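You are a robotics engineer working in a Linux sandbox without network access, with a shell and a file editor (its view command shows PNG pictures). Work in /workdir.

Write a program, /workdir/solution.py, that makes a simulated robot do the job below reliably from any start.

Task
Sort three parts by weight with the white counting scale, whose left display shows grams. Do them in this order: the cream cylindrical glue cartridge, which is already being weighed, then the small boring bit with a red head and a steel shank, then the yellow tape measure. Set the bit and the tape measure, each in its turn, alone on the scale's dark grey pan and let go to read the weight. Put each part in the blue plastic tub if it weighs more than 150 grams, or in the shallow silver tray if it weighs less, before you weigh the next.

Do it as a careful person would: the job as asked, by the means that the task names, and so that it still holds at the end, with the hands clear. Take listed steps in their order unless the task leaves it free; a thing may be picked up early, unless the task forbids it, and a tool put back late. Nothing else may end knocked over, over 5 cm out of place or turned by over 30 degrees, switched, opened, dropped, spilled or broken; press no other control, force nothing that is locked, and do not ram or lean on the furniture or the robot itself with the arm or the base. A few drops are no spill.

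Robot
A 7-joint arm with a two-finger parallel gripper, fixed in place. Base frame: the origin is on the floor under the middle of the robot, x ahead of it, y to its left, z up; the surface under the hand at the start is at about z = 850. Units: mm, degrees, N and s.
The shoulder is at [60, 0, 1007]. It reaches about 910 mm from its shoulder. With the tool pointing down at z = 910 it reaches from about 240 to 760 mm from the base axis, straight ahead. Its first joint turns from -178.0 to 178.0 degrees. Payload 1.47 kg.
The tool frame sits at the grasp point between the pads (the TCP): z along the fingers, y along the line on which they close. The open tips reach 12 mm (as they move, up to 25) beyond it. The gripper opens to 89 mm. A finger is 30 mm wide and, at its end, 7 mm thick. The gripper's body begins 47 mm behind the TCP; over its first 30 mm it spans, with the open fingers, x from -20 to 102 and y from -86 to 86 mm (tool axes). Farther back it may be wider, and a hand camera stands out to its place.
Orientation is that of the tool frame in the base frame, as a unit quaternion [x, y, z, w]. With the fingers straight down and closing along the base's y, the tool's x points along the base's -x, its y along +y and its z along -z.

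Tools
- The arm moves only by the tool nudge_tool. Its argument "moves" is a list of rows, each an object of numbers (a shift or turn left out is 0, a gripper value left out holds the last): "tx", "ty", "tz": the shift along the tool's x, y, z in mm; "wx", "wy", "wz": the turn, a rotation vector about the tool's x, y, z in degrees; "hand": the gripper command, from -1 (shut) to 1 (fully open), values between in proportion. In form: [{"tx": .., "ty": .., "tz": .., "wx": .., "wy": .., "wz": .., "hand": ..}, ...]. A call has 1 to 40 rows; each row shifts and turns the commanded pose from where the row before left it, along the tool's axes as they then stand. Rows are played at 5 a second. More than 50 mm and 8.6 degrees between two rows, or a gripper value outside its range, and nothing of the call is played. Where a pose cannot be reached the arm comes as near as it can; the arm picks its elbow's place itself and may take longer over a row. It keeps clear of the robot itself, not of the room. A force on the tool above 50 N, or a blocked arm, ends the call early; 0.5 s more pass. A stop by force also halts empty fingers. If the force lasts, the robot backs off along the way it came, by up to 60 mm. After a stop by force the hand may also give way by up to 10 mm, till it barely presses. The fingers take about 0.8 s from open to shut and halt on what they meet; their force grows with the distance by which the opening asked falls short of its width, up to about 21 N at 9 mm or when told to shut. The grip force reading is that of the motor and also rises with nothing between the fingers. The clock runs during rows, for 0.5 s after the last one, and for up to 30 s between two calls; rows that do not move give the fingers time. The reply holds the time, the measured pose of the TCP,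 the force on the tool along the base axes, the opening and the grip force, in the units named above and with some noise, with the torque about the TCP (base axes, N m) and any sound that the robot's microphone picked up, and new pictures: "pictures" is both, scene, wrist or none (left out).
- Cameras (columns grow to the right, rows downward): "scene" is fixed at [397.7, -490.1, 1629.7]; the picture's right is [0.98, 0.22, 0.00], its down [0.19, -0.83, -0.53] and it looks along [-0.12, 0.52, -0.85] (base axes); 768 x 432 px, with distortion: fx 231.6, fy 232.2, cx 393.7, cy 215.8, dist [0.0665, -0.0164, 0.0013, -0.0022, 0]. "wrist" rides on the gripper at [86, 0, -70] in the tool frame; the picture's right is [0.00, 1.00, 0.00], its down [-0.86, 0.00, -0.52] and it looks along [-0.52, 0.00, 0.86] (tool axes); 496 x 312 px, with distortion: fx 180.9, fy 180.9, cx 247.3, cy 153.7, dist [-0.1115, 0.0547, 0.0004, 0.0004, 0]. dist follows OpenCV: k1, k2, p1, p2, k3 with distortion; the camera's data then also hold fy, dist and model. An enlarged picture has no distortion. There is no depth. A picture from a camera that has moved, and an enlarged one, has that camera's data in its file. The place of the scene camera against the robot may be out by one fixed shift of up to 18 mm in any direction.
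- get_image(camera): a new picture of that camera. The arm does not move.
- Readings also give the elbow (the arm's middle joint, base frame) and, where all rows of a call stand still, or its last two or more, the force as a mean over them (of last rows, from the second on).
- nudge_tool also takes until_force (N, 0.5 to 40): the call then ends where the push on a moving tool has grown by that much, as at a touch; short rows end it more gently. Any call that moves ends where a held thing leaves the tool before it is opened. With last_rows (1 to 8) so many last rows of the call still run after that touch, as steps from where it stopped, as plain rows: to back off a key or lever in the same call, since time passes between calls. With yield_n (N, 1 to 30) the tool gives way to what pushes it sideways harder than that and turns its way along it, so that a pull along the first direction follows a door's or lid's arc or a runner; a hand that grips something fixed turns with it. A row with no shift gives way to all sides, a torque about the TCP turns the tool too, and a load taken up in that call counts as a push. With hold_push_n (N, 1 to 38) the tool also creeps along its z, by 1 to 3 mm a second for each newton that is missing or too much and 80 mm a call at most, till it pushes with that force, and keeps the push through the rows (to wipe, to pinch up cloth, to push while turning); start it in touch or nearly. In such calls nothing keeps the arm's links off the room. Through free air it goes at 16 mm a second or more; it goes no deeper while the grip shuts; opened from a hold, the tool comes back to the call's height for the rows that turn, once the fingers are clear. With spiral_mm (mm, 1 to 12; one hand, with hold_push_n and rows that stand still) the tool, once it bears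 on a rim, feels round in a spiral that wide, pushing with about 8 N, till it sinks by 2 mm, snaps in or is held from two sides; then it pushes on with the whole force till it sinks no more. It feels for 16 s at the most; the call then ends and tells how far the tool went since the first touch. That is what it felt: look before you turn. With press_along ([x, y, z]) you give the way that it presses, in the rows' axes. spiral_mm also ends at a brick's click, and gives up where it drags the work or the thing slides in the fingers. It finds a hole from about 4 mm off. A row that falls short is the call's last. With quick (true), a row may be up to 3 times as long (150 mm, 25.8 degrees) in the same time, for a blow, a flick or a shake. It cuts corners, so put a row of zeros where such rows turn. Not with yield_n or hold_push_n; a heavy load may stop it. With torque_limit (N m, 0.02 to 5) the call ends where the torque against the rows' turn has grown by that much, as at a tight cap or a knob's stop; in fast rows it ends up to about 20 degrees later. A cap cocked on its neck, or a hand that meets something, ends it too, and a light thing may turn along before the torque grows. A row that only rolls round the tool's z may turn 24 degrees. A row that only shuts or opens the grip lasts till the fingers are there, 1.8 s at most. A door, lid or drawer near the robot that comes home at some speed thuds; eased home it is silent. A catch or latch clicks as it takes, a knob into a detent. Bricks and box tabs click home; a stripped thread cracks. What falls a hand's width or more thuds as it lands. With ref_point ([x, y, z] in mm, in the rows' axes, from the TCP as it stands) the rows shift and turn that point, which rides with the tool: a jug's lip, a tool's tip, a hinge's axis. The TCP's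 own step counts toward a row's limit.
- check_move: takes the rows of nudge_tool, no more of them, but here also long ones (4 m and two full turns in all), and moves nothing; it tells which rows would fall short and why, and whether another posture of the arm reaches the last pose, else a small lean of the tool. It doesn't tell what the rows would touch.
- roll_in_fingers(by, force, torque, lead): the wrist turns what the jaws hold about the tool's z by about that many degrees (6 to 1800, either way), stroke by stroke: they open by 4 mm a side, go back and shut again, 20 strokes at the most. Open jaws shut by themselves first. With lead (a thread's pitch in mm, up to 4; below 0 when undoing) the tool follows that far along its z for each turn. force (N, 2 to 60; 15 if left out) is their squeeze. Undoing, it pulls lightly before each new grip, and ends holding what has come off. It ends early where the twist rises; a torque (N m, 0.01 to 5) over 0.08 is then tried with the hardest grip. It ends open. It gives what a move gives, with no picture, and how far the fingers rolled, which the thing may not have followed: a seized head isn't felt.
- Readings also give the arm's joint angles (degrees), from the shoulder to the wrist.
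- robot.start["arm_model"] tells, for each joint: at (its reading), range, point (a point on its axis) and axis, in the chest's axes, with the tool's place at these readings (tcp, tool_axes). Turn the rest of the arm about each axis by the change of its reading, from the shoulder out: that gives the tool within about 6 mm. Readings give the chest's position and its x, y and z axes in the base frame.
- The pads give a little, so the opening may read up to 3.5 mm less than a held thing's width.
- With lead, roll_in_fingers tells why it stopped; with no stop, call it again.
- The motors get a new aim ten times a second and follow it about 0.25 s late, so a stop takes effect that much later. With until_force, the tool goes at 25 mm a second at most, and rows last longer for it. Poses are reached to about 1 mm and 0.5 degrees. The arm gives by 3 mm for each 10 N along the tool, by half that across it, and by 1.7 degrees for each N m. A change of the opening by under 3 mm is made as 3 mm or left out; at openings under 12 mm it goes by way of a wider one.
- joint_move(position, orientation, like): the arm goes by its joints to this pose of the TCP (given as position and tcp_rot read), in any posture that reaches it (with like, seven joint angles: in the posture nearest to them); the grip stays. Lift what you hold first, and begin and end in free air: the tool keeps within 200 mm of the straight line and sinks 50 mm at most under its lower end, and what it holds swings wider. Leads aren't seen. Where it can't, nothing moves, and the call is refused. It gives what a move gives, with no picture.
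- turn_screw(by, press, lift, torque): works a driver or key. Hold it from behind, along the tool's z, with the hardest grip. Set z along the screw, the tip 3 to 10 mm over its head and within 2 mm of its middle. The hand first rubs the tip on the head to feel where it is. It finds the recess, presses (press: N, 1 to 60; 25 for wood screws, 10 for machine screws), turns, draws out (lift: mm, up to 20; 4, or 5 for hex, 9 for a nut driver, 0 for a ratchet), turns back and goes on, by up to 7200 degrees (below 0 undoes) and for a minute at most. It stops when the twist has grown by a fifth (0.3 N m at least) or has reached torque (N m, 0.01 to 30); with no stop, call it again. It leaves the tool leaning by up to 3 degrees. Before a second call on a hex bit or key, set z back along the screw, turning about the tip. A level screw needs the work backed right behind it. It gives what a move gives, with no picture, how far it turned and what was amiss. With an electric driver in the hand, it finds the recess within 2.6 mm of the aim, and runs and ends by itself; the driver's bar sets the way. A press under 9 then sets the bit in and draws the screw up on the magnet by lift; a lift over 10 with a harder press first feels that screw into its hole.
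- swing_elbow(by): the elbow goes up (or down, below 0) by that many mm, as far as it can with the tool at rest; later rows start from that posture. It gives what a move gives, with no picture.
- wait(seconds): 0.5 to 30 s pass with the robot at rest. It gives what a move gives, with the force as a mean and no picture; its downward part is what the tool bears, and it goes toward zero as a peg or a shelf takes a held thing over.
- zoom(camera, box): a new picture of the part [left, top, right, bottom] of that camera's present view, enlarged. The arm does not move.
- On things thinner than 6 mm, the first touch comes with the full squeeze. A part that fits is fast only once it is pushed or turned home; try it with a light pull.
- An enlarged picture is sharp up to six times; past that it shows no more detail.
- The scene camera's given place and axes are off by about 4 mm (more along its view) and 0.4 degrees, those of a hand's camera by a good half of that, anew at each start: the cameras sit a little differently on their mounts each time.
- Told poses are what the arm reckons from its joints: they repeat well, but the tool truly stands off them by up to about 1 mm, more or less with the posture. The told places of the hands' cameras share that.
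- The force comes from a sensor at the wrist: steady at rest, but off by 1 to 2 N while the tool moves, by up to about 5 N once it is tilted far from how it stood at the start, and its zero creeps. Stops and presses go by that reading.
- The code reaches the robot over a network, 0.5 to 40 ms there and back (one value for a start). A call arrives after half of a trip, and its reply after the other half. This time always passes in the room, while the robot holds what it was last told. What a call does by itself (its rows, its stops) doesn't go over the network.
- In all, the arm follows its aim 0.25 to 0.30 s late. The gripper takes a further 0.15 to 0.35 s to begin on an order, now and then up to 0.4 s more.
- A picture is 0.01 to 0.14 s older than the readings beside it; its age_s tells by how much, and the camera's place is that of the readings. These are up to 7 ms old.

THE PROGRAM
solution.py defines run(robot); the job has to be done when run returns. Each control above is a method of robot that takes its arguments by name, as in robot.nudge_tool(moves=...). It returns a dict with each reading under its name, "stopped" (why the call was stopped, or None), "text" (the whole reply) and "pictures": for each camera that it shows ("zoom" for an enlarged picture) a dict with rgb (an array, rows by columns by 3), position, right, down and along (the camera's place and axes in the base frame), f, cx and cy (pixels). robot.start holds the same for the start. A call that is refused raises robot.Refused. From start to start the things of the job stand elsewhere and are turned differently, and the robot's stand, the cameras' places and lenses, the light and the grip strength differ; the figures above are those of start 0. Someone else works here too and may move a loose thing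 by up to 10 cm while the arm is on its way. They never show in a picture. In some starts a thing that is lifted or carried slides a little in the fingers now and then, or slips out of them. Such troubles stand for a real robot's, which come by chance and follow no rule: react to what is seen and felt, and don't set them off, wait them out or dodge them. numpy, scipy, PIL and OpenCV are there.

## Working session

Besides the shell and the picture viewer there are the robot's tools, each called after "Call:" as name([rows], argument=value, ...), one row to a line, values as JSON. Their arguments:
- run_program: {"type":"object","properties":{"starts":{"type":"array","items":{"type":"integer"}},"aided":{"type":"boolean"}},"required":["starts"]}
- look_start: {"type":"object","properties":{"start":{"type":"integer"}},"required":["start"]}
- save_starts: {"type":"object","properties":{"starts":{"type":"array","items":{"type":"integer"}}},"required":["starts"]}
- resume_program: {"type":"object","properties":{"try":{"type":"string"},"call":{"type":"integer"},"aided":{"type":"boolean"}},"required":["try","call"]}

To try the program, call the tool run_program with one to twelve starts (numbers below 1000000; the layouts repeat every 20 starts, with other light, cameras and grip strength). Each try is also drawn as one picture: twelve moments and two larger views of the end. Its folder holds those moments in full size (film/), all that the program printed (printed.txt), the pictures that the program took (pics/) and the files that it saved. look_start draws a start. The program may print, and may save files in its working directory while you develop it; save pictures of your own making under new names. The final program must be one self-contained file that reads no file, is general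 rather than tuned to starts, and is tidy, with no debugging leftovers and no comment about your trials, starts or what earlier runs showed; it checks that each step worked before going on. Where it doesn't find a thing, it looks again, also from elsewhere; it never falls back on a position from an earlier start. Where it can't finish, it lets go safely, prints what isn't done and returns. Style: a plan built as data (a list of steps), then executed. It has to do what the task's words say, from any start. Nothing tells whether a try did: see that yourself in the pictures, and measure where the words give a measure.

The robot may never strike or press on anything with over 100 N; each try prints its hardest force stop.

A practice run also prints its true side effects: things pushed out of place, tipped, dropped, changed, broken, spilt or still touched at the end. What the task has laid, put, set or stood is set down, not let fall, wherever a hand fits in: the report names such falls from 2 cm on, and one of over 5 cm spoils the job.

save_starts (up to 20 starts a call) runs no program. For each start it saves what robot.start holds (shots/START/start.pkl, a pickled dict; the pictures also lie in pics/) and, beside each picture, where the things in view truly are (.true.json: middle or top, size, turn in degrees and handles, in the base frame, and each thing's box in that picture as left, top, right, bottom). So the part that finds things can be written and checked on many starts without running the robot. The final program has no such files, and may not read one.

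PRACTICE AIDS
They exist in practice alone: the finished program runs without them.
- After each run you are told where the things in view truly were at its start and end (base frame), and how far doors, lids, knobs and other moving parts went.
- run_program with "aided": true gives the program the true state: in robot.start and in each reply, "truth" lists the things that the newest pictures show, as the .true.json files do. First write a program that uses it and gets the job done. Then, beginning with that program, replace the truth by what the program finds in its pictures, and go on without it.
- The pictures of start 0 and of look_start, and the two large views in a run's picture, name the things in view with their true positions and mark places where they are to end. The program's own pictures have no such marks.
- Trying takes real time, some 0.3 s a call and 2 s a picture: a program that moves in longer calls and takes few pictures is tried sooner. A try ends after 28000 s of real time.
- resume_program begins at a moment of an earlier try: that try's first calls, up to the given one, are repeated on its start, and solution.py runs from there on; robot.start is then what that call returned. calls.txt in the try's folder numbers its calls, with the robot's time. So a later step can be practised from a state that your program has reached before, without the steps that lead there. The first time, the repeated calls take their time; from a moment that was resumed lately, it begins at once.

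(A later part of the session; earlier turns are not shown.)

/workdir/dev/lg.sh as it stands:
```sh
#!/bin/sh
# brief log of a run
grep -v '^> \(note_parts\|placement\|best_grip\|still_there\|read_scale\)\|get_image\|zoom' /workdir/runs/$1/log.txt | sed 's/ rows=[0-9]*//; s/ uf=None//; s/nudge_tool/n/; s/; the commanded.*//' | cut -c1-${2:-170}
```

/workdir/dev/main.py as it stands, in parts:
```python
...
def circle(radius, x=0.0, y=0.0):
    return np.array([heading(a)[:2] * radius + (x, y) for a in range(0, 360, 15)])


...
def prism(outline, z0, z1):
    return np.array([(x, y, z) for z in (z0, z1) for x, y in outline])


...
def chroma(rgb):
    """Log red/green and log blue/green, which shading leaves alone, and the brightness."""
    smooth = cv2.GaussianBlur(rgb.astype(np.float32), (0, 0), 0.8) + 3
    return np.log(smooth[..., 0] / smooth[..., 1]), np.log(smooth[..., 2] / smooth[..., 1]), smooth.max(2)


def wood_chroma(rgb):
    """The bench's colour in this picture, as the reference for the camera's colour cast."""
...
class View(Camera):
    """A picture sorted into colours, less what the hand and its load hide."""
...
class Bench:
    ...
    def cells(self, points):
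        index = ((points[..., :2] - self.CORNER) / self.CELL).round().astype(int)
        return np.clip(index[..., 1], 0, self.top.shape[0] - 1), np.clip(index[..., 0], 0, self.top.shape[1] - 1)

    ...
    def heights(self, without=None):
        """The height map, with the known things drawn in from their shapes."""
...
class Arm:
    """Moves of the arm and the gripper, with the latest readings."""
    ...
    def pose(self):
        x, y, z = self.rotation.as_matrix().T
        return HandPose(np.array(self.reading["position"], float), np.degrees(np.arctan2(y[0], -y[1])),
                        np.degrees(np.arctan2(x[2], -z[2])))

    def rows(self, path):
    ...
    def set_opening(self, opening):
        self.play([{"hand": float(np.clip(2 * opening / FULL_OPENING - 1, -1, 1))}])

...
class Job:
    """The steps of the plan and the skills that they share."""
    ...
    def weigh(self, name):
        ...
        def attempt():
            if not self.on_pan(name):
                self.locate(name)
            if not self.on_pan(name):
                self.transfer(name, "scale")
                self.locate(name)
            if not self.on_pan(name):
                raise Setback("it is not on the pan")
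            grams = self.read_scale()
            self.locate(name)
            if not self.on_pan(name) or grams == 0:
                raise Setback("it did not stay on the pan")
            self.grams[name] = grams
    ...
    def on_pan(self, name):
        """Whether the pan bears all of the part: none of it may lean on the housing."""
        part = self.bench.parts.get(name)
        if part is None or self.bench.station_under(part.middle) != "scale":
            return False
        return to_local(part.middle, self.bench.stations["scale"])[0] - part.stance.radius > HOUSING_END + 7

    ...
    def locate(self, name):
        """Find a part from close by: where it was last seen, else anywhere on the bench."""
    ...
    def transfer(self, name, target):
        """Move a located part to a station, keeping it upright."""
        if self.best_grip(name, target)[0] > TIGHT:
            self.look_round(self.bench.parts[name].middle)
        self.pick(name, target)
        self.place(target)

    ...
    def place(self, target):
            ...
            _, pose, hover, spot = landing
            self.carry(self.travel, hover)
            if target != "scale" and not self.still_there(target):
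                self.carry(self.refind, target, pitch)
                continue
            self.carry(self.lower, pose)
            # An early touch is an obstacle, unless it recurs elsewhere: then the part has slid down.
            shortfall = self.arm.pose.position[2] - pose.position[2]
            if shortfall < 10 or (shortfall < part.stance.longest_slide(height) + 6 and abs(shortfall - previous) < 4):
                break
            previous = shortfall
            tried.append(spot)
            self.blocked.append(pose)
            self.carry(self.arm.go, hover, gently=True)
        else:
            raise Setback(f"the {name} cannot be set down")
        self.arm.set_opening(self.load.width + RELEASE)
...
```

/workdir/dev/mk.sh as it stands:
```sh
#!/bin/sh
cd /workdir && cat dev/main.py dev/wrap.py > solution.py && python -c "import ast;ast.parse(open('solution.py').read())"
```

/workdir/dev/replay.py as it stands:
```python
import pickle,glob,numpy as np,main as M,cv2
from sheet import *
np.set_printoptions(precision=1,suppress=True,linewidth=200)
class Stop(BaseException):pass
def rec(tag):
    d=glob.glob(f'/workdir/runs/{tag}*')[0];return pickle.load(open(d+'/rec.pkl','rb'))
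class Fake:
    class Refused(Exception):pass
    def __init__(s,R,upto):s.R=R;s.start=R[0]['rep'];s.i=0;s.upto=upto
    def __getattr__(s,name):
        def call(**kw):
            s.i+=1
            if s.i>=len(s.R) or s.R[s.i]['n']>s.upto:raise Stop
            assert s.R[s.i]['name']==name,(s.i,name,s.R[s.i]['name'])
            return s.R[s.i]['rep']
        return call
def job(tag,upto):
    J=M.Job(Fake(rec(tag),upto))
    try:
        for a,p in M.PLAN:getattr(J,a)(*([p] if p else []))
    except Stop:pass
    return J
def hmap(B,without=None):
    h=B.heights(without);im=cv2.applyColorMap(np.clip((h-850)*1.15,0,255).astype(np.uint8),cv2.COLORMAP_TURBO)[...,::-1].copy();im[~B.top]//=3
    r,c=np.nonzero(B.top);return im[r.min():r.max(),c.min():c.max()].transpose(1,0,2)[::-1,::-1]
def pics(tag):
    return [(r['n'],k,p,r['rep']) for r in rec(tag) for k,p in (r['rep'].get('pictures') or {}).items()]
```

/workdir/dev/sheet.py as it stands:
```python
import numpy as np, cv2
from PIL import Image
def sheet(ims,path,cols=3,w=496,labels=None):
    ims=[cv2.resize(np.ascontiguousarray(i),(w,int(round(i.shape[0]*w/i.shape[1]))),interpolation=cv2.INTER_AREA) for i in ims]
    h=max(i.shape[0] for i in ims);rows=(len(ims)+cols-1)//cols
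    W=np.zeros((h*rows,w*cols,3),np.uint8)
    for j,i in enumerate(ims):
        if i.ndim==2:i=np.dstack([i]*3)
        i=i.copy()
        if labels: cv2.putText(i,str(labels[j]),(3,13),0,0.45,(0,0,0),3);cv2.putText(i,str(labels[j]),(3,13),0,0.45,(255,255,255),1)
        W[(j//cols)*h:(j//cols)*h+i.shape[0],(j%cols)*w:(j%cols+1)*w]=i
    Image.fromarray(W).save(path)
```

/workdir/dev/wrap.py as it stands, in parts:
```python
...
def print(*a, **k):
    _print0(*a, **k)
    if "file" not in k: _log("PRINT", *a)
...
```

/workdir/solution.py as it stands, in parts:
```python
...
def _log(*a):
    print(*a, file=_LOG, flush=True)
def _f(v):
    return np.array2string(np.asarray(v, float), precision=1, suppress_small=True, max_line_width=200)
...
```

```bash
cd /workdir/dev; ls ../runs/011_start9; python - <<'E'
s=open('main.py').read()
def rep(a,b,n=1):
    global s
    assert s.count(a)==n,(s.count(a),a)
    s=s.replace(a,b)
rep('''            if not self.on_pan(name):
                self.locate(name)
            if not self.on_pan(name):
                self.transfer(name, "scale")
''','''            self.locate(name)
            if not self.on_pan(name):
                self.transfer(name, "scale")
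''')
rep("if shortfall < 10 or","if shortfall < 14 or")
open('main.py','w').write(s)
E
cat > drop.py <<'E'

# ---- dev: forced drops over edges, to exercise the recovery
import random as _rd
_JOB=[]; _DROPS=[]
_init0=Job.__init__
def _init(self, robot):
    _init0(self, robot); _JOB.append(self); _rd.seed(int(robot.start["pictures"]["wrist"]["rgb"].sum()))
Job.__init__=_init
_play0=Arm.play
def _play(self, rows, **options):
    job=_JOB[0]
    if job.load and not options and len(rows)>11 and job.load.name not in _DROPS and _rd.random()<0.7:
        h=job.bench.heights(); pos=self.pose.position; rot=self.rotation; edge=[]
        for k,r in enumerate(rows):
            pos=pos+rot.apply([r.get(a,0) for a in ("tx","ty","tz")]); rot=rot*Rotation.from_rotvec([r.get(a,0) for a in ("wx","wy","wz")],degrees=True)
            z=h[job.bench.cells(pos+prism(circle(min(job.load.part.stance.radius,30)*0.8),0,0))]
            if np.ptp(z)>20 and 3<k<len(rows)-3: edge.append((k,pos))
        if edge:
            k,pos=_rd.choice(edge); _DROPS.append(job.load.name)
            _log("DROP",job.load.name,_f(pos))
            _play0(self, rows[:k+1]); self.set_opening(self.opening+10); self.set_opening(0)
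            return "forced drop"
    return _play0(self, rows, **options)
Arm.play=_play
E
./mk.sh; cat drop.py >> ../solution.py
```

```text
calls.txt
film
film.png
log.txt
pics
printed.txt
rec.pkl
solution.py
```

Call:
run_program(starts=[59,60,61,62,63,64], aided=true)

```text
start 59: the program ran to its end; ended at 1844 s after 871 calls; force stops 0; side effects: kit tub was pushed out of place; tape was dropped, not set down; tape measure was let fall 5 cm into its place; picture: runs/013_start59/film.png
truly, at the start (base frame, mm): glue cartridge middle [652.0, 97.0, 966.0], turned 38.0 degrees; picking tub middle [685.0, -182.0, 885.0], turned -179.0 degrees; hinge boring bit middle [462.0, 225.0, 881.0], turned 18.0 degrees; scale pan top [740.0, 100.0, 936.0], turned -90.0 degrees; drip tray middle [703.0, -429.0, 870.0], turned 26.0 degrees; tape measure middle [411.0, -356.0, 867.0], turned 95.0 degrees; piece weight dial middle [488.0, 0.0, 895.0], turned to -0.0 degrees (shut -60.0, open 60.0)
truly, at the end (base frame, mm): glue cartridge middle [783.0, -68.0, 970.0], turned -4.0 degrees; picking tub middle [830.0, -17.0, 971.0], turned -174.0 degrees; hinge boring bit middle [683.0, -418.0, 866.0], turned 105.0 degrees; scale pan top [740.0, 100.0, 936.0], turned -90.0 degrees; drip tray middle [703.0, -429.0, 870.0], turned 26.0 degrees; tape measure middle [738.0, 40.0, 973.0], turned -174.0 degrees; piece weight dial middle [488.0, 0.0, 895.0], turned to -0.0 degrees (shut -60.0, open 60.0); tare button middle [540.0, 190.0, 944.0], slid to -0.0 (shut 0.0, open 4.0); scale pan middle [740.0, 100.0, 930.0], slid to 0.4 (shut -2.0, open 8.0); counting scale middle [700.0, 100.0, 894.0], turned -90.0 degrees
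truly, parts that move: piece weight dial turns from -60 (shut) to 60 (open) degrees: -0 at the start, -0 to -0 on the way, -0 at the end; tare button slides from 0 (shut) to 4 (open) mm: -0 at the start, -0 to -0 on the way, -0 at the end; scale pan slides from -2 (shut) to 8 (open) mm: 0.2 at the start, -0 to 1 on the way, 0.4 at the end; print button slides from 0 (shut) to 4 (open) mm: -0 at the start, -0 to -0 on the way, -0 at the end; printer lid turns from 0 (shut) to 95 (open) degrees: -0 at the start, -0 to -0 on the way, -0 at the end; third bottom third small parts cabinet drawer slides from 0 (shut) to 125 (open) mm: 0 at the start, 0 to 0 on the way, 0 at the end; third bottom right small parts cabinet drawer slides from 0 (shut) to 125 (open) mm: 0 at the start, 0 to 0 on the way, 0 at the end; third bottom second small parts cabinet drawer slides from 0 (shut) to 125 (open) mm: 0 at the start, 0 to 0 on the way, 0 at the end
glue cartridge: 197 g, for the tub
trying again: forced drop
boring bit: 90 g, for the tray
trying again: forced drop
trying again: the fingers met something on the way down
trying again: the fingers met something on the way down
tape measure: 450 g, for the tub
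trying again: the tape measure cannot be set down
trying again: the tape measure cannot be set down
trying again: the tape measure cannot be set down
trying again: the tape measure cannot be set down
trying again: the tape measure cannot be set down
trying again: the tape measure cannot be set down
trying again: the tape measure cannot be set down
trying again: the tape measure cannot be set down
stopped: too many failed attempts
not done: sort tape measure, confirm

start 60: the program ran to its end; ended at 785 s after 525 calls; force stops 0; side effects: glue slug was dropped, not set down; glue cartridge was let fall 11 cm into its place; picture: runs/013_start60/film.png
truly, at the start (base frame, mm): glue cartridge middle [548.0, 31.0, 966.0], turned -31.0 degrees; picking tub middle [620.0, -230.0, 885.0], turned -180.0 degrees; hinge boring bit middle [592.0, 295.0, 881.0], turned -16.0 degrees; scale pan top [640.0, 50.0, 936.0], turned -90.0 degrees; drip tray middle [512.0, -503.0, 870.0], turned -46.0 degrees; tape measure middle [348.0, -255.0, 867.0], turned 153.0 degrees; tare button middle [440.0, 140.0, 944.0], slid to -0.0 (shut 0.0, open 4.0); piece weight dial middle [388.0, -50.0, 895.0], turned to -0.0 degrees (shut -60.0, open 60.0); scale pan middle [640.0, 50.0, 930.0], slid to 0.2 (shut -2.0, open 8.0); counting scale middle [600.0, 50.0, 894.0], turned -90.0 degrees
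truly, at the end (base frame, mm): glue cartridge middle [515.0, -131.0, 881.0], turned -173.0 degrees; picking tub middle [621.0, -274.0, 885.0], turned -174.0 degrees; hinge boring bit middle [592.0, 295.0, 881.0], turned -16.0 degrees; scale pan top [640.0, 50.0, 936.0], turned -90.0 degrees; drip tray middle [512.0, -503.0, 870.0], turned -46.0 degrees; tape measure middle [348.0, -255.0, 867.0], turned 153.0 degrees; piece weight dial middle [388.0, -50.0, 895.0], turned to -0.0 degrees (shut -60.0, open 60.0)
truly, parts that move: tare button slides from 0 (shut) to 4 (open) mm: -0 at the start, -0 to -0 on the way, -0 at the end; piece weight dial turns from -60 (shut) to 60 (open) degrees: -0 at the start, -0 to -0 on the way, -0 at the end; scale pan slides from -2 (shut) to 8 (open) mm: 0.2 at the start, -0 to 0.2 on the way, -0 at the end; print button slides from 0 (shut) to 4 (open) mm: -0 at the start, -0 to -0 on the way, -0 at the end; printer lid turns from 0 (shut) to 95 (open) degrees: -0 at the start, -0 to -0 on the way, -0 at the end
glue cartridge: 197 g, for the tub
trying again: forced drop
trying again: the glue cartridge is not to be seen
trying again: the glue cartridge is not to be seen
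trying again: the glue cartridge is not to be seen
trying again: the glue cartridge is not to be seen
trying again: the glue cartridge is not to be seen
trying again: the glue cartridge is not to be seen
trying again: the glue cartridge is not to be seen
stopped: too many failed attempts
not done: sort glue cartridge, weigh boring bit, sort boring bit, weigh tape measure, sort tape measure, confirm

start 61: the program ran to its end; ended at 342 s after 196 calls; force stops 0; side effects: glue slug was dropped, not set down; cup bit was dropped, not set down; glue cartridge was let fall 12 cm into its place; hinge boring bit was let fall 15 cm into its place; picture: runs/013_start61/film.png
truly, at the start (base frame, mm): glue cartridge middle [599.0, 107.0, 966.0], turned 4.0 degrees; picking tub middle [640.0, -190.0, 885.0], turned 87.0 degrees; hinge boring bit middle [400.0, 518.0, 881.0], turned -43.0 degrees; scale pan top [690.0, 100.0, 936.0], turned -90.0 degrees; drip tray middle [545.0, -500.0, 870.0], turned -63.0 degrees; tape measure middle [368.0, -339.0, 867.0], turned -87.0 degrees; tare button middle [490.0, 190.0, 944.0], slid to -0.0 (shut 0.0, open 4.0); print button middle [604.0, 415.0, 931.0], slid to -0.0 (shut 0.0, open 4.0); piece weight dial middle [438.0, 0.0, 895.0], turned to -0.0 degrees (shut -60.0, open 60.0); counting scale middle [650.0, 100.0, 894.0], turned -90.0 degrees; scale pan middle [690.0, 100.0, 930.0], slid to 0.2 (shut -2.0, open 8.0)
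truly, at the end (base frame, mm): glue cartridge middle [613.0, -107.0, 885.0], turned -4.0 degrees; picking tub middle [641.0, -189.0, 885.0], turned 87.0 degrees; hinge boring bit middle [507.0, 317.0, 862.0], turned -53.0 degrees; scale pan top [690.0, 100.0, 936.0], turned -90.0 degrees; drip tray middle [545.0, -500.0, 870.0], turned -63.0 degrees; tape measure middle [368.0, -339.0, 867.0], turned -87.0 degrees; tare button middle [490.0, 190.0, 944.0], slid to -0.0 (shut 0.0, open 4.0); piece weight dial middle [438.0, 0.0, 895.0], turned to 0.0 degrees (shut -60.0, open 60.0); scale pan middle [690.0, 100.0, 930.0], slid to -0.0 (shut -2.0, open 8.0); counting scale middle [650.0, 100.0, 894.0], turned -90.0 degrees; print button middle [604.0, 415.0, 931.0], slid to -0.0 (shut 0.0, open 4.0)
truly, parts that move: tare button slides from 0 (shut) to 4 (open) mm: -0 at the start, -0 to -0 on the way, -0 at the end; print button slides from 0 (shut) to 4 (open) mm: -0 at the start, -0 to -0 on the way, -0 at the end; piece weight dial turns from -60 (shut) to 60 (open) degrees: -0 at the start, -0 to -0 on the way, 0 at the end; scale pan slides from -2 (shut) to 8 (open) mm: 0.2 at the start, -0 to 0.2 on the way, -0 at the end; printer lid turns from 0 (shut) to 95 (open) degrees: -0 at the start, -0 to -0 on the way, -0 at the end
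glue cartridge: 197 g, for the tub
trying again: forced drop
trying again: forced drop
trying again: the fingers met something on the way down
trying again: the fingers met something on the way down
trying again: the fingers met something on the way down
trying again: the fingers met something on the way down
trying again: the fingers met something on the way down
trying again: the fingers met something on the way down
trying again: the fingers met something on the way down
stopped: too many failed attempts
not done: weigh boring bit, sort boring bit, weigh tape measure, sort tape measure, confirm

start 62: the program ran to its end; ended at 307 s after 173 calls; force stops 0; side effects: tape was dropped, not set down; tape measure was let fall 10 cm into its place; picture: runs/013_start62/film.png
truly, at the start (base frame, mm): glue cartridge middle [622.0, 12.0, 966.0], turned 63.0 degrees; picking tub middle [628.0, -222.0, 885.0], turned -164.0 degrees; hinge boring bit middle [407.0, 106.0, 881.0], turned 121.0 degrees; scale pan top [690.0, 100.0, 936.0], turned -90.0 degrees; drip tray middle [622.0, -503.0, 870.0], turned 54.0 degrees; tape measure middle [397.0, -243.0, 867.0], turned -148.0 degrees; piece weight dial middle [438.0, 0.0, 895.0], turned to -0.0 degrees (shut -60.0, open 60.0); tare button middle [490.0, 190.0, 944.0], slid to -0.0 (shut 0.0, open 4.0)
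truly, at the end (base frame, mm): glue cartridge middle [668.0, -209.0, 884.0], turned 41.0 degrees; picking tub middle [628.0, -221.0, 885.0], turned -164.0 degrees; hinge boring bit middle [644.0, -519.0, 866.0], turned 29.0 degrees; scale pan top [690.0, 100.0, 936.0], turned -90.0 degrees; drip tray middle [622.0, -503.0, 870.0], turned 54.0 degrees; tape measure middle [578.0, -179.0, 886.0], turned -157.0 degrees; piece weight dial middle [438.0, 0.0, 895.0], turned to -0.0 degrees (shut -60.0, open 60.0)
truly, parts that move: piece weight dial turns from -60 (shut) to 60 (open) degrees: -0 at the start, -0 to -0 on the way, -0 at the end; tare button slides from 0 (shut) to 4 (open) mm: -0 at the start, -0 to -0 on the way, -0 at the end; scale pan slides from -2 (shut) to 8 (open) mm: 0.2 at the start, -0 to 0.2 on the way, -0 at the end; print button slides from 0 (shut) to 4 (open) mm: -0 at the start, -0 to -0 on the way, -0 at the end; repair wax stick drawer slides from 0 (shut) to 440 (open) mm: 0 at the start, 0 to 0 on the way, 0 at the end; third bottom right small parts cabinet drawer slides from 0 (shut) to 125 (open) mm: 0 at the start, 0 to 0 on the way, 0 at the end; third bottom third small parts cabinet drawer slides from 0 (shut) to 125 (open) mm: 0 at the start, 0 to 0 on the way, 0 at the end; printer lid turns from 0 (shut) to 95 (open) degrees: -0 at the start, -0 to -0 on the way, -0 at the end
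glue cartridge: 198 g, for the tub
trying again: forced drop
boring bit: 90 g, for the tray
tape measure: 200 g, for the tub
trying again: forced drop

start 63: the program ran to its end; ended at 378 s after 206 calls; force stops 0; side effects: none; picture: runs/013_start63/film.png
truly, at the start (base frame, mm): glue cartridge middle [692.0, 232.0, 966.0], turned -167.0 degrees; picking tub middle [720.0, -130.0, 885.0], turned 180.0 degrees; hinge boring bit middle [469.0, 433.0, 881.0], turned -89.0 degrees; scale pan top [740.0, 150.0, 936.0], turned -90.0 degrees; drip tray middle [607.0, -365.0, 870.0], turned -152.0 degrees; tape measure middle [435.0, -50.0, 867.0], turned 85.0 degrees; piece weight dial middle [488.0, 50.0, 895.0], turned to -0.0 degrees (shut -60.0, open 60.0)
truly, at the end (base frame, mm): glue cartridge middle [671.0, -131.0, 884.0], turned 147.0 degrees; picking tub middle [720.0, -130.0, 885.0], turned 180.0 degrees; hinge boring bit middle [588.0, -352.0, 866.0], turned -142.0 degrees; scale pan top [740.0, 150.0, 936.0], turned -90.0 degrees; drip tray middle [607.0, -365.0, 870.0], turned -152.0 degrees; tape measure middle [761.0, -132.0, 871.0], turned -130.0 degrees; piece weight dial middle [488.0, 50.0, 895.0], turned to -0.0 degrees (shut -60.0, open 60.0); tare button middle [540.0, 240.0, 944.0], slid to -0.0 (shut 0.0, open 4.0); scale pan middle [740.0, 150.0, 930.0], slid to -0.0 (shut -2.0, open 8.0); counting scale middle [700.0, 150.0, 894.0], turned -90.0 degrees
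truly, parts that move: piece weight dial turns from -60 (shut) to 60 (open) degrees: -0 at the start, -0 to -0 on the way, -0 at the end; tare button slides from 0 (shut) to 4 (open) mm: -0 at the start, -0 to -0 on the way, -0 at the end; scale pan slides from -2 (shut) to 8 (open) mm: 0.2 at the start, -0 to 0.2 on the way, -0 at the end; print button slides from 0 (shut) to 4 (open) mm: -0 at the start, -0 to -0 on the way, -0 at the end; printer lid turns from 0 (shut) to 95 (open) degrees: -0 at the start, -0 to -0 on the way, -0 at the end; third bottom right small parts cabinet drawer slides from 0 (shut) to 125 (open) mm: 0 at the start, 0 to 0 on the way, 0 at the end
glue cartridge: 197 g, for the tub
trying again: forced drop
boring bit: 90 g, for the tray
trying again: forced drop
trying again: stopped in row 5: the held thing left the tool; the commanded pose is now the measured one
tape measure: 200 g, for the tub

start 64: the program ran to its end; ended at 740 s after 455 calls; force stops 0; side effects: glue slug was dropped, not set down; cup bit was dropped, not set down; glue cartridge was let fall 11 cm into its place; hinge boring bit was let fall 12 cm into its place; picture: runs/013_start64/film.png
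truly, at the start (base frame, mm): glue cartridge middle [660.0, 63.0, 966.0], turned -50.0 degrees; picking tub middle [670.0, -230.0, 885.0], turned -180.0 degrees; hinge boring bit middle [459.0, 223.0, 881.0], turned 100.0 degrees; scale pan top [690.0, 50.0, 936.0], turned -90.0 degrees; drip tray middle [437.0, -649.0, 870.0], turned -129.0 degrees; tape measure middle [382.0, -308.0, 867.0], turned 118.0 degrees; piece weight dial middle [438.0, -50.0, 895.0], turned to -0.0 degrees (shut -60.0, open 60.0); tare button middle [490.0, 140.0, 944.0], slid to -0.0 (shut 0.0, open 4.0); counting scale middle [650.0, 50.0, 894.0], turned -90.0 degrees; scale pan middle [690.0, 50.0, 930.0], slid to 0.2 (shut -2.0, open 8.0)
truly, at the end (base frame, mm): glue cartridge middle [601.0, -235.0, 884.0], turned 77.0 degrees; picking tub middle [668.0, -221.0, 885.0], turned 180.0 degrees; hinge boring bit middle [674.0, -105.0, 862.0], turned 127.0 degrees; scale pan top [690.0, 50.0, 936.0], turned -90.0 degrees; drip tray middle [437.0, -649.0, 870.0], turned -129.0 degrees; tape measure middle [382.0, -308.0, 867.0], turned 118.0 degrees; tare button middle [490.0, 140.0, 944.0], slid to -0.0 (shut 0.0, open 4.0); piece weight dial middle [438.0, -50.0, 895.0], turned to -0.0 degrees (shut -60.0, open 60.0); scale pan middle [690.0, 50.0, 930.0], slid to -0.0 (shut -2.0, open 8.0); counting scale middle [650.0, 50.0, 894.0], turned -90.0 degrees
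truly, parts that move: piece weight dial turns from -60 (shut) to 60 (open) degrees: -0 at the start, -0 to -0 on the way, -0 at the end; tare button slides from 0 (shut) to 4 (open) mm: -0 at the start, -0 to -0 on the way, -0 at the end; scale pan slides from -2 (shut) to 8 (open) mm: 0.2 at the start, -0 to 0.2 on the way, -0 at the end; print button slides from 0 (shut) to 4 (open) mm: -0 at the start, -0 to -0 on the way, -0 at the end; printer lid turns from 0 (shut) to 95 (open) degrees: -0 at the start, -0 to -0 on the way, -0 at the end
glue cartridge: 197 g, for the tub
trying again: forced drop
trying again: forced drop
boring bit: 90 g, for the tray
trying again: stopped in row 9: the held thing left the tool; the commanded pose is now the measured one
trying again: the fingers met something on the way down
trying again: the fingers met something on the way down
trying again: the fingers met something on the way down
trying again: the fingers met something on the way down
trying again: the fingers met something on the way down
trying again: the fingers met something on the way down
trying again: the fingers met something on the way down
stopped: too many failed attempts
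not done: sort boring bit, weigh tape measure, sort tape measure, confirm
```

```bash
cd /workdir/dev; cat > after.py <<'E'
# pictures that follow each drop or slip
import sys,re
from replay import *
ims=[];labs=[]
for tag in sys.argv[2:]:
    L=open(glob.glob(f'/workdir/runs/{tag}')[0]+'/log.txt').read().split('\n');P={n:(p,r) for n,k,p,r in pics(tag) if k=='wrist'}
    want=0
    for i,l in enumerate(L):
        if l.startswith('PRINT trying') and ('forced' in l or 'left the tool' in l or 'slipped' in l): want=int(sys.argv[1])
        m=re.match(r'\s+#(\d+) get_image',l)
        if m and want and int(m.group(1)) in P:
            n=int(m.group(1));want-=1;p,r=P[n]
            res=next((x for x in L[i:i+4] if x.startswith('< note_parts')),'')
            tr=[t for t in r.get('truth',{}).get('things',[])] if isinstance(r.get('truth'),dict) else []
            ims.append(p['rgb']);labs.append(f"{tag[-2:]}#{n} {res[13:70]}");print(tag,n,res)
sheet(ims,'/tmp/a.png',3,496,labs)
E
python after.py 1 013_start59 013_start60 013_start61 013_start62 013_start63 013_start64
```

```text
013_start59 58 < note_parts True bori s1 [464.9 195.8 850.   89. ] m0.70
013_start59 116 < note_parts True tape s1 [ 596.8 -122.1  854.   183.8] m0.75
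013_start60 42 < note_parts False glue s0 [ 566.7 -133.9  854.     0. ] m0.99
013_start61 42 < note_parts True glue s1 [ 609.9 -108.4  854.    -4.7] m0.89
013_start61 64 < note_parts True bori s1 [484.9 304.1 850.  111.6] m0.90
013_start62 65 < note_parts True bori s1 [348.3 160.4 850.  -53.6] m0.77
013_start62 146 < note_parts True tape s1 [ 578.4 -178.5  854.   204.2] m0.70
013_start63 64 < note_parts True bori s1 [549.3 318.2 850.  166.1] m0.69
013_start63 130 < note_parts True tape s0 [533.  -76.6 850.    9.9] m0.94
013_start63 143 < note_parts True tape s0 [533.2 -74.4 850.   15.7] m0.96
013_start64 42 < note_parts True glue s0 [ 599.1 -232.   854.     0. ] m0.67
013_start64 64 < note_parts True bori s0 [487.9 213.1 850.    0. ] m0.97
013_start64 109 < note_parts True bori s0 [ 654.7 -107.5  850.     0. ] m0.73
```

View /tmp/a.png

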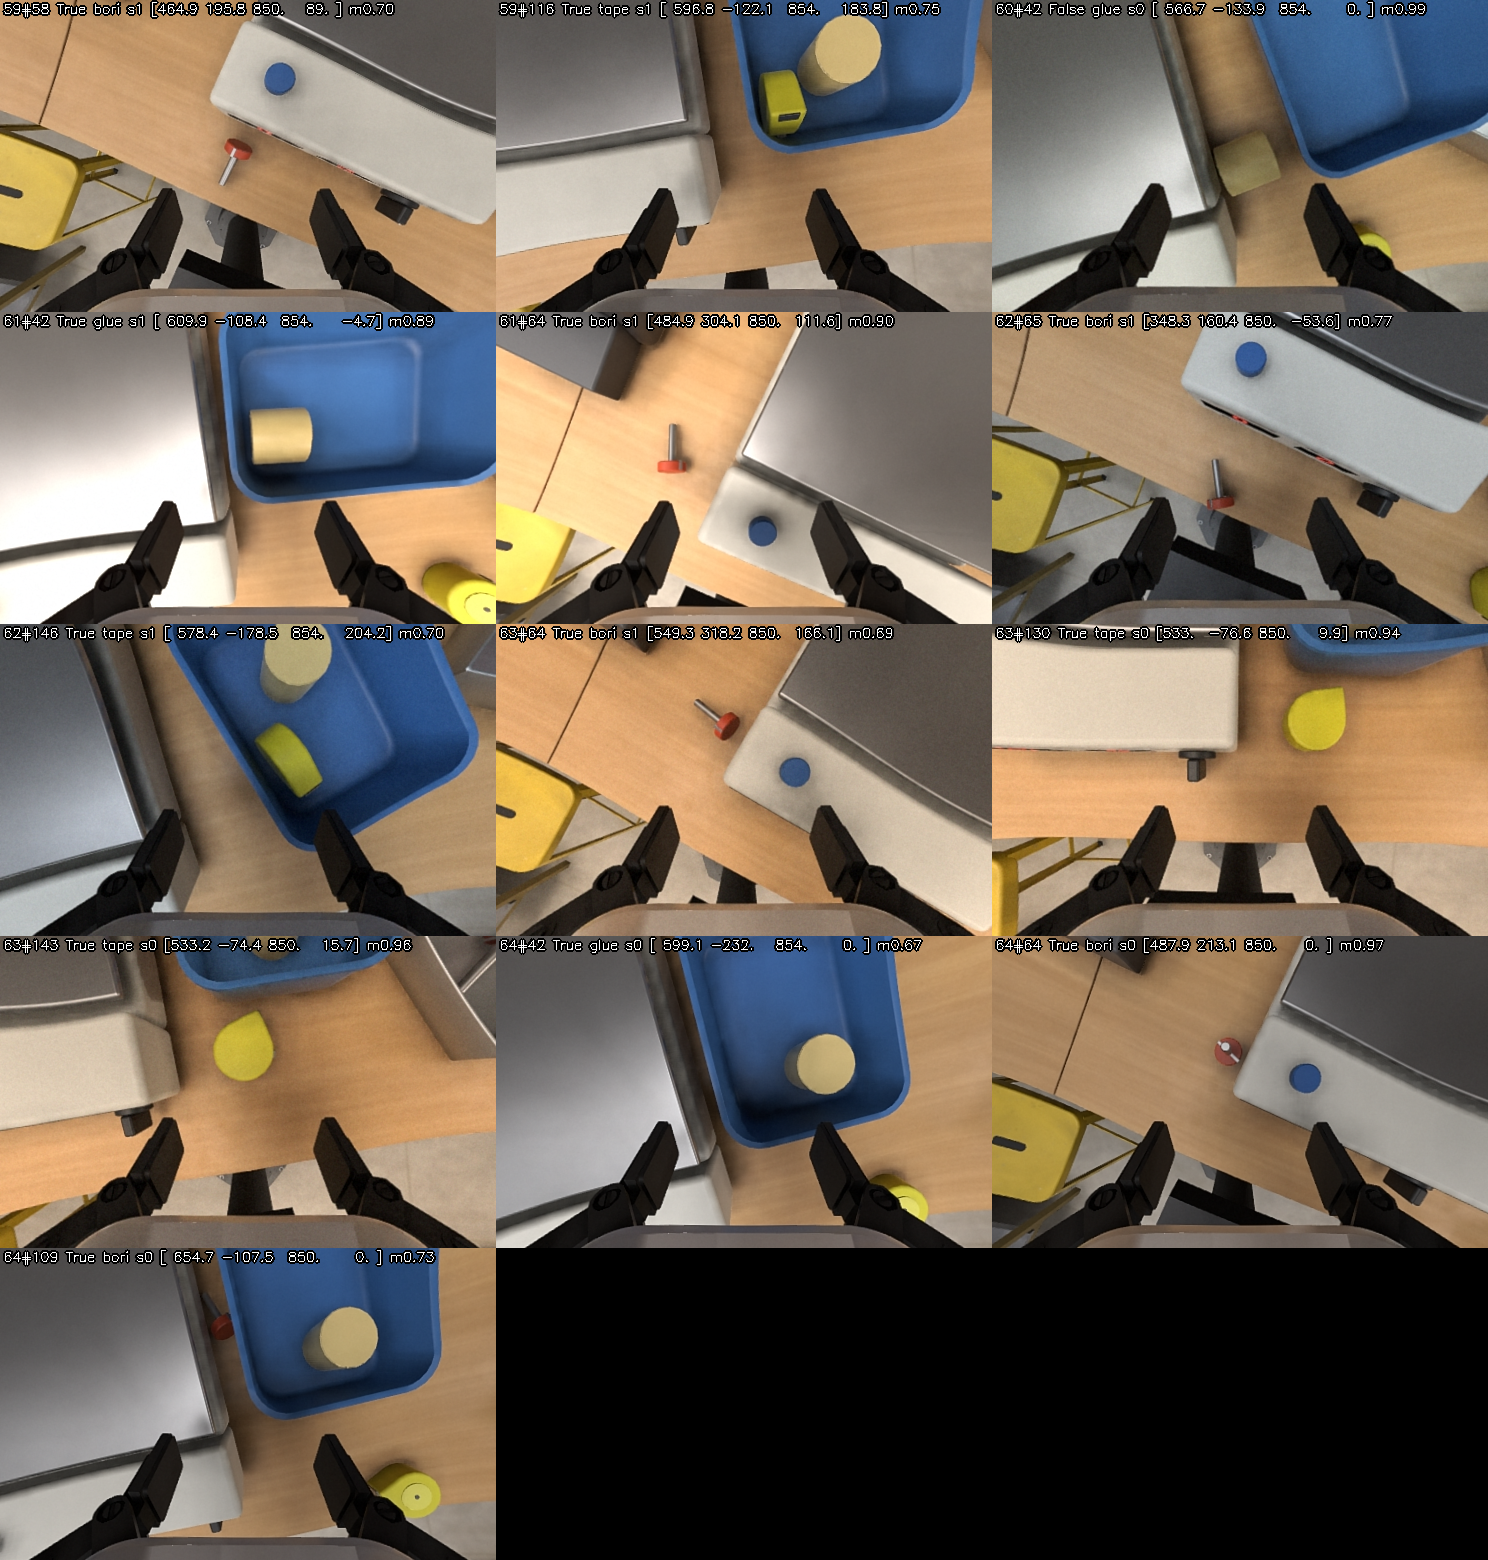

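```bash
cd /workdir/dev; ./lg.sh 013_start61 150 | awk '/DROP boring/{f=1} f' | sed 's/ j=.*\]//' | grep 'best_grip\|uf=5\|note_parts' | head -14; cat > t_a.py <<'E'
from replay import *
P={n:(p,r) for n,k,p,r in pics('013_start60') if k=='wrist'}
wood=M.wood_chroma(P[0][0]['rgb']);print(wood)
a,b,br=M.chroma(P[42][0]['rgb']);a-=wood[0];b-=wood[1];s=-(a+.62*b)
np.set_printoptions(precision=2)
for y in (130,145,160,175,190,205): print(y,' '.join(f"{s[y,x]:.2f}/{b[y,x]:.2f}/{br[y,x]:.0f}" for x in range(225,310,12)))
v=M.View(P[42][0],wood)
im=v.rgb.copy();im[v.colours['cream']]=(255,0,255);im[v.colours['yellow']]=(0,255,0)
P2={n:(p,r) for n,k,p,r in pics('013_start61') if k=='wrist'}
ks=[k for k in P2 if k>64][:3]
sheet([im,np.clip(s*1500+100,0,255).astype(np.uint8)]+[P2[k][0]['rgb'] for k in ks[:2]],'/tmp/a.png',2,496)
E
python t_a.py
```

```text
< note_parts True bori s1 [484.9 304.1 850.  111.6] m0.90
< best_grip c127.0 h17 p0 tw-14 yaw382 hover973
< best_grip c127.0 h17 p0 tw-14 yaw382 hover973
< note_parts False bori s1 [484.9 304.1 850.  111.6] m0.90
< note_parts True bori s1 [484.4 304.  850.  119.1] m0.59
   #76 n uf=5 t=135.1 p=[485.3 305.3 895.3] w=62.9 F=[-0.8  1.   0.6] stopped in row 18: the force on the tool changed
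< note_parts True bori s1 [484.5 304.  850.  117.8] m0.59
< best_grip c151.9 h17 p0 tw-8 yaw388 hover973
< best_grip c151.9 h17 p0 tw-8 yaw388 hover973
< note_parts False bori s1 [484.5 304.  850.  117.8] m0.59
< note_parts True bori s1 [484.5 303.5 850.  116.8] m0.57
   #94 n uf=5 t=166.4 p=[484.7 307.1 889.3] w=62.9 F=[-0.1  0.4  0.5] stopped in row 20: the force on the tool changed
< note_parts True bori s1 [484.5 303.7 850.  117.4] m0.55
< best_grip c176.9 h17 p0 tw-8 yaw387 hover973
(np.float32(0.2115768), np.float32(-0.36530128))
130 -0.04/0.09/80 -0.04/0.10/94 -0.01/0.05/97 -0.03/0.02/89 -0.04/0.06/89 -0.05/0.10/82 -0.10/0.09/70 0.21/0.76/101
145 -0.03/-0.06/38 0.12/-0.13/83 0.14/-0.10/104 0.15/-0.10/114 0.11/-0.06/123 -0.04/0.06/71 -0.05/0.09/63 0.14/0.71/116
160 0.13/-0.06/85 0.13/-0.08/101 0.15/-0.08/120 0.12/-0.03/131 0.12/-0.02/131 0.10/-0.07/88 -0.04/0.03/85 -0.03/0.05/95
175 0.13/-0.13/39 0.12/-0.00/133 0.13/-0.01/142 0.14/-0.03/140 0.14/-0.06/132 0.13/-0.05/131 -0.03/0.02/121 -0.01/0.00/132
190 0.04/0.07/65 0.12/-0.02/133 0.14/-0.06/138 -0.00/0.04/125 -0.04/0.05/132 -0.02/0.02/129 -0.02/0.02/133 -0.01/0.01/141
205 0.04/0.15/52 -0.00/-0.13/53 -0.03/0.04/89 -0.02/0.03/137 0.01/0.02/149 0.00/0.01/145 -0.01/0.02/144 0.00/-0.00/142
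```

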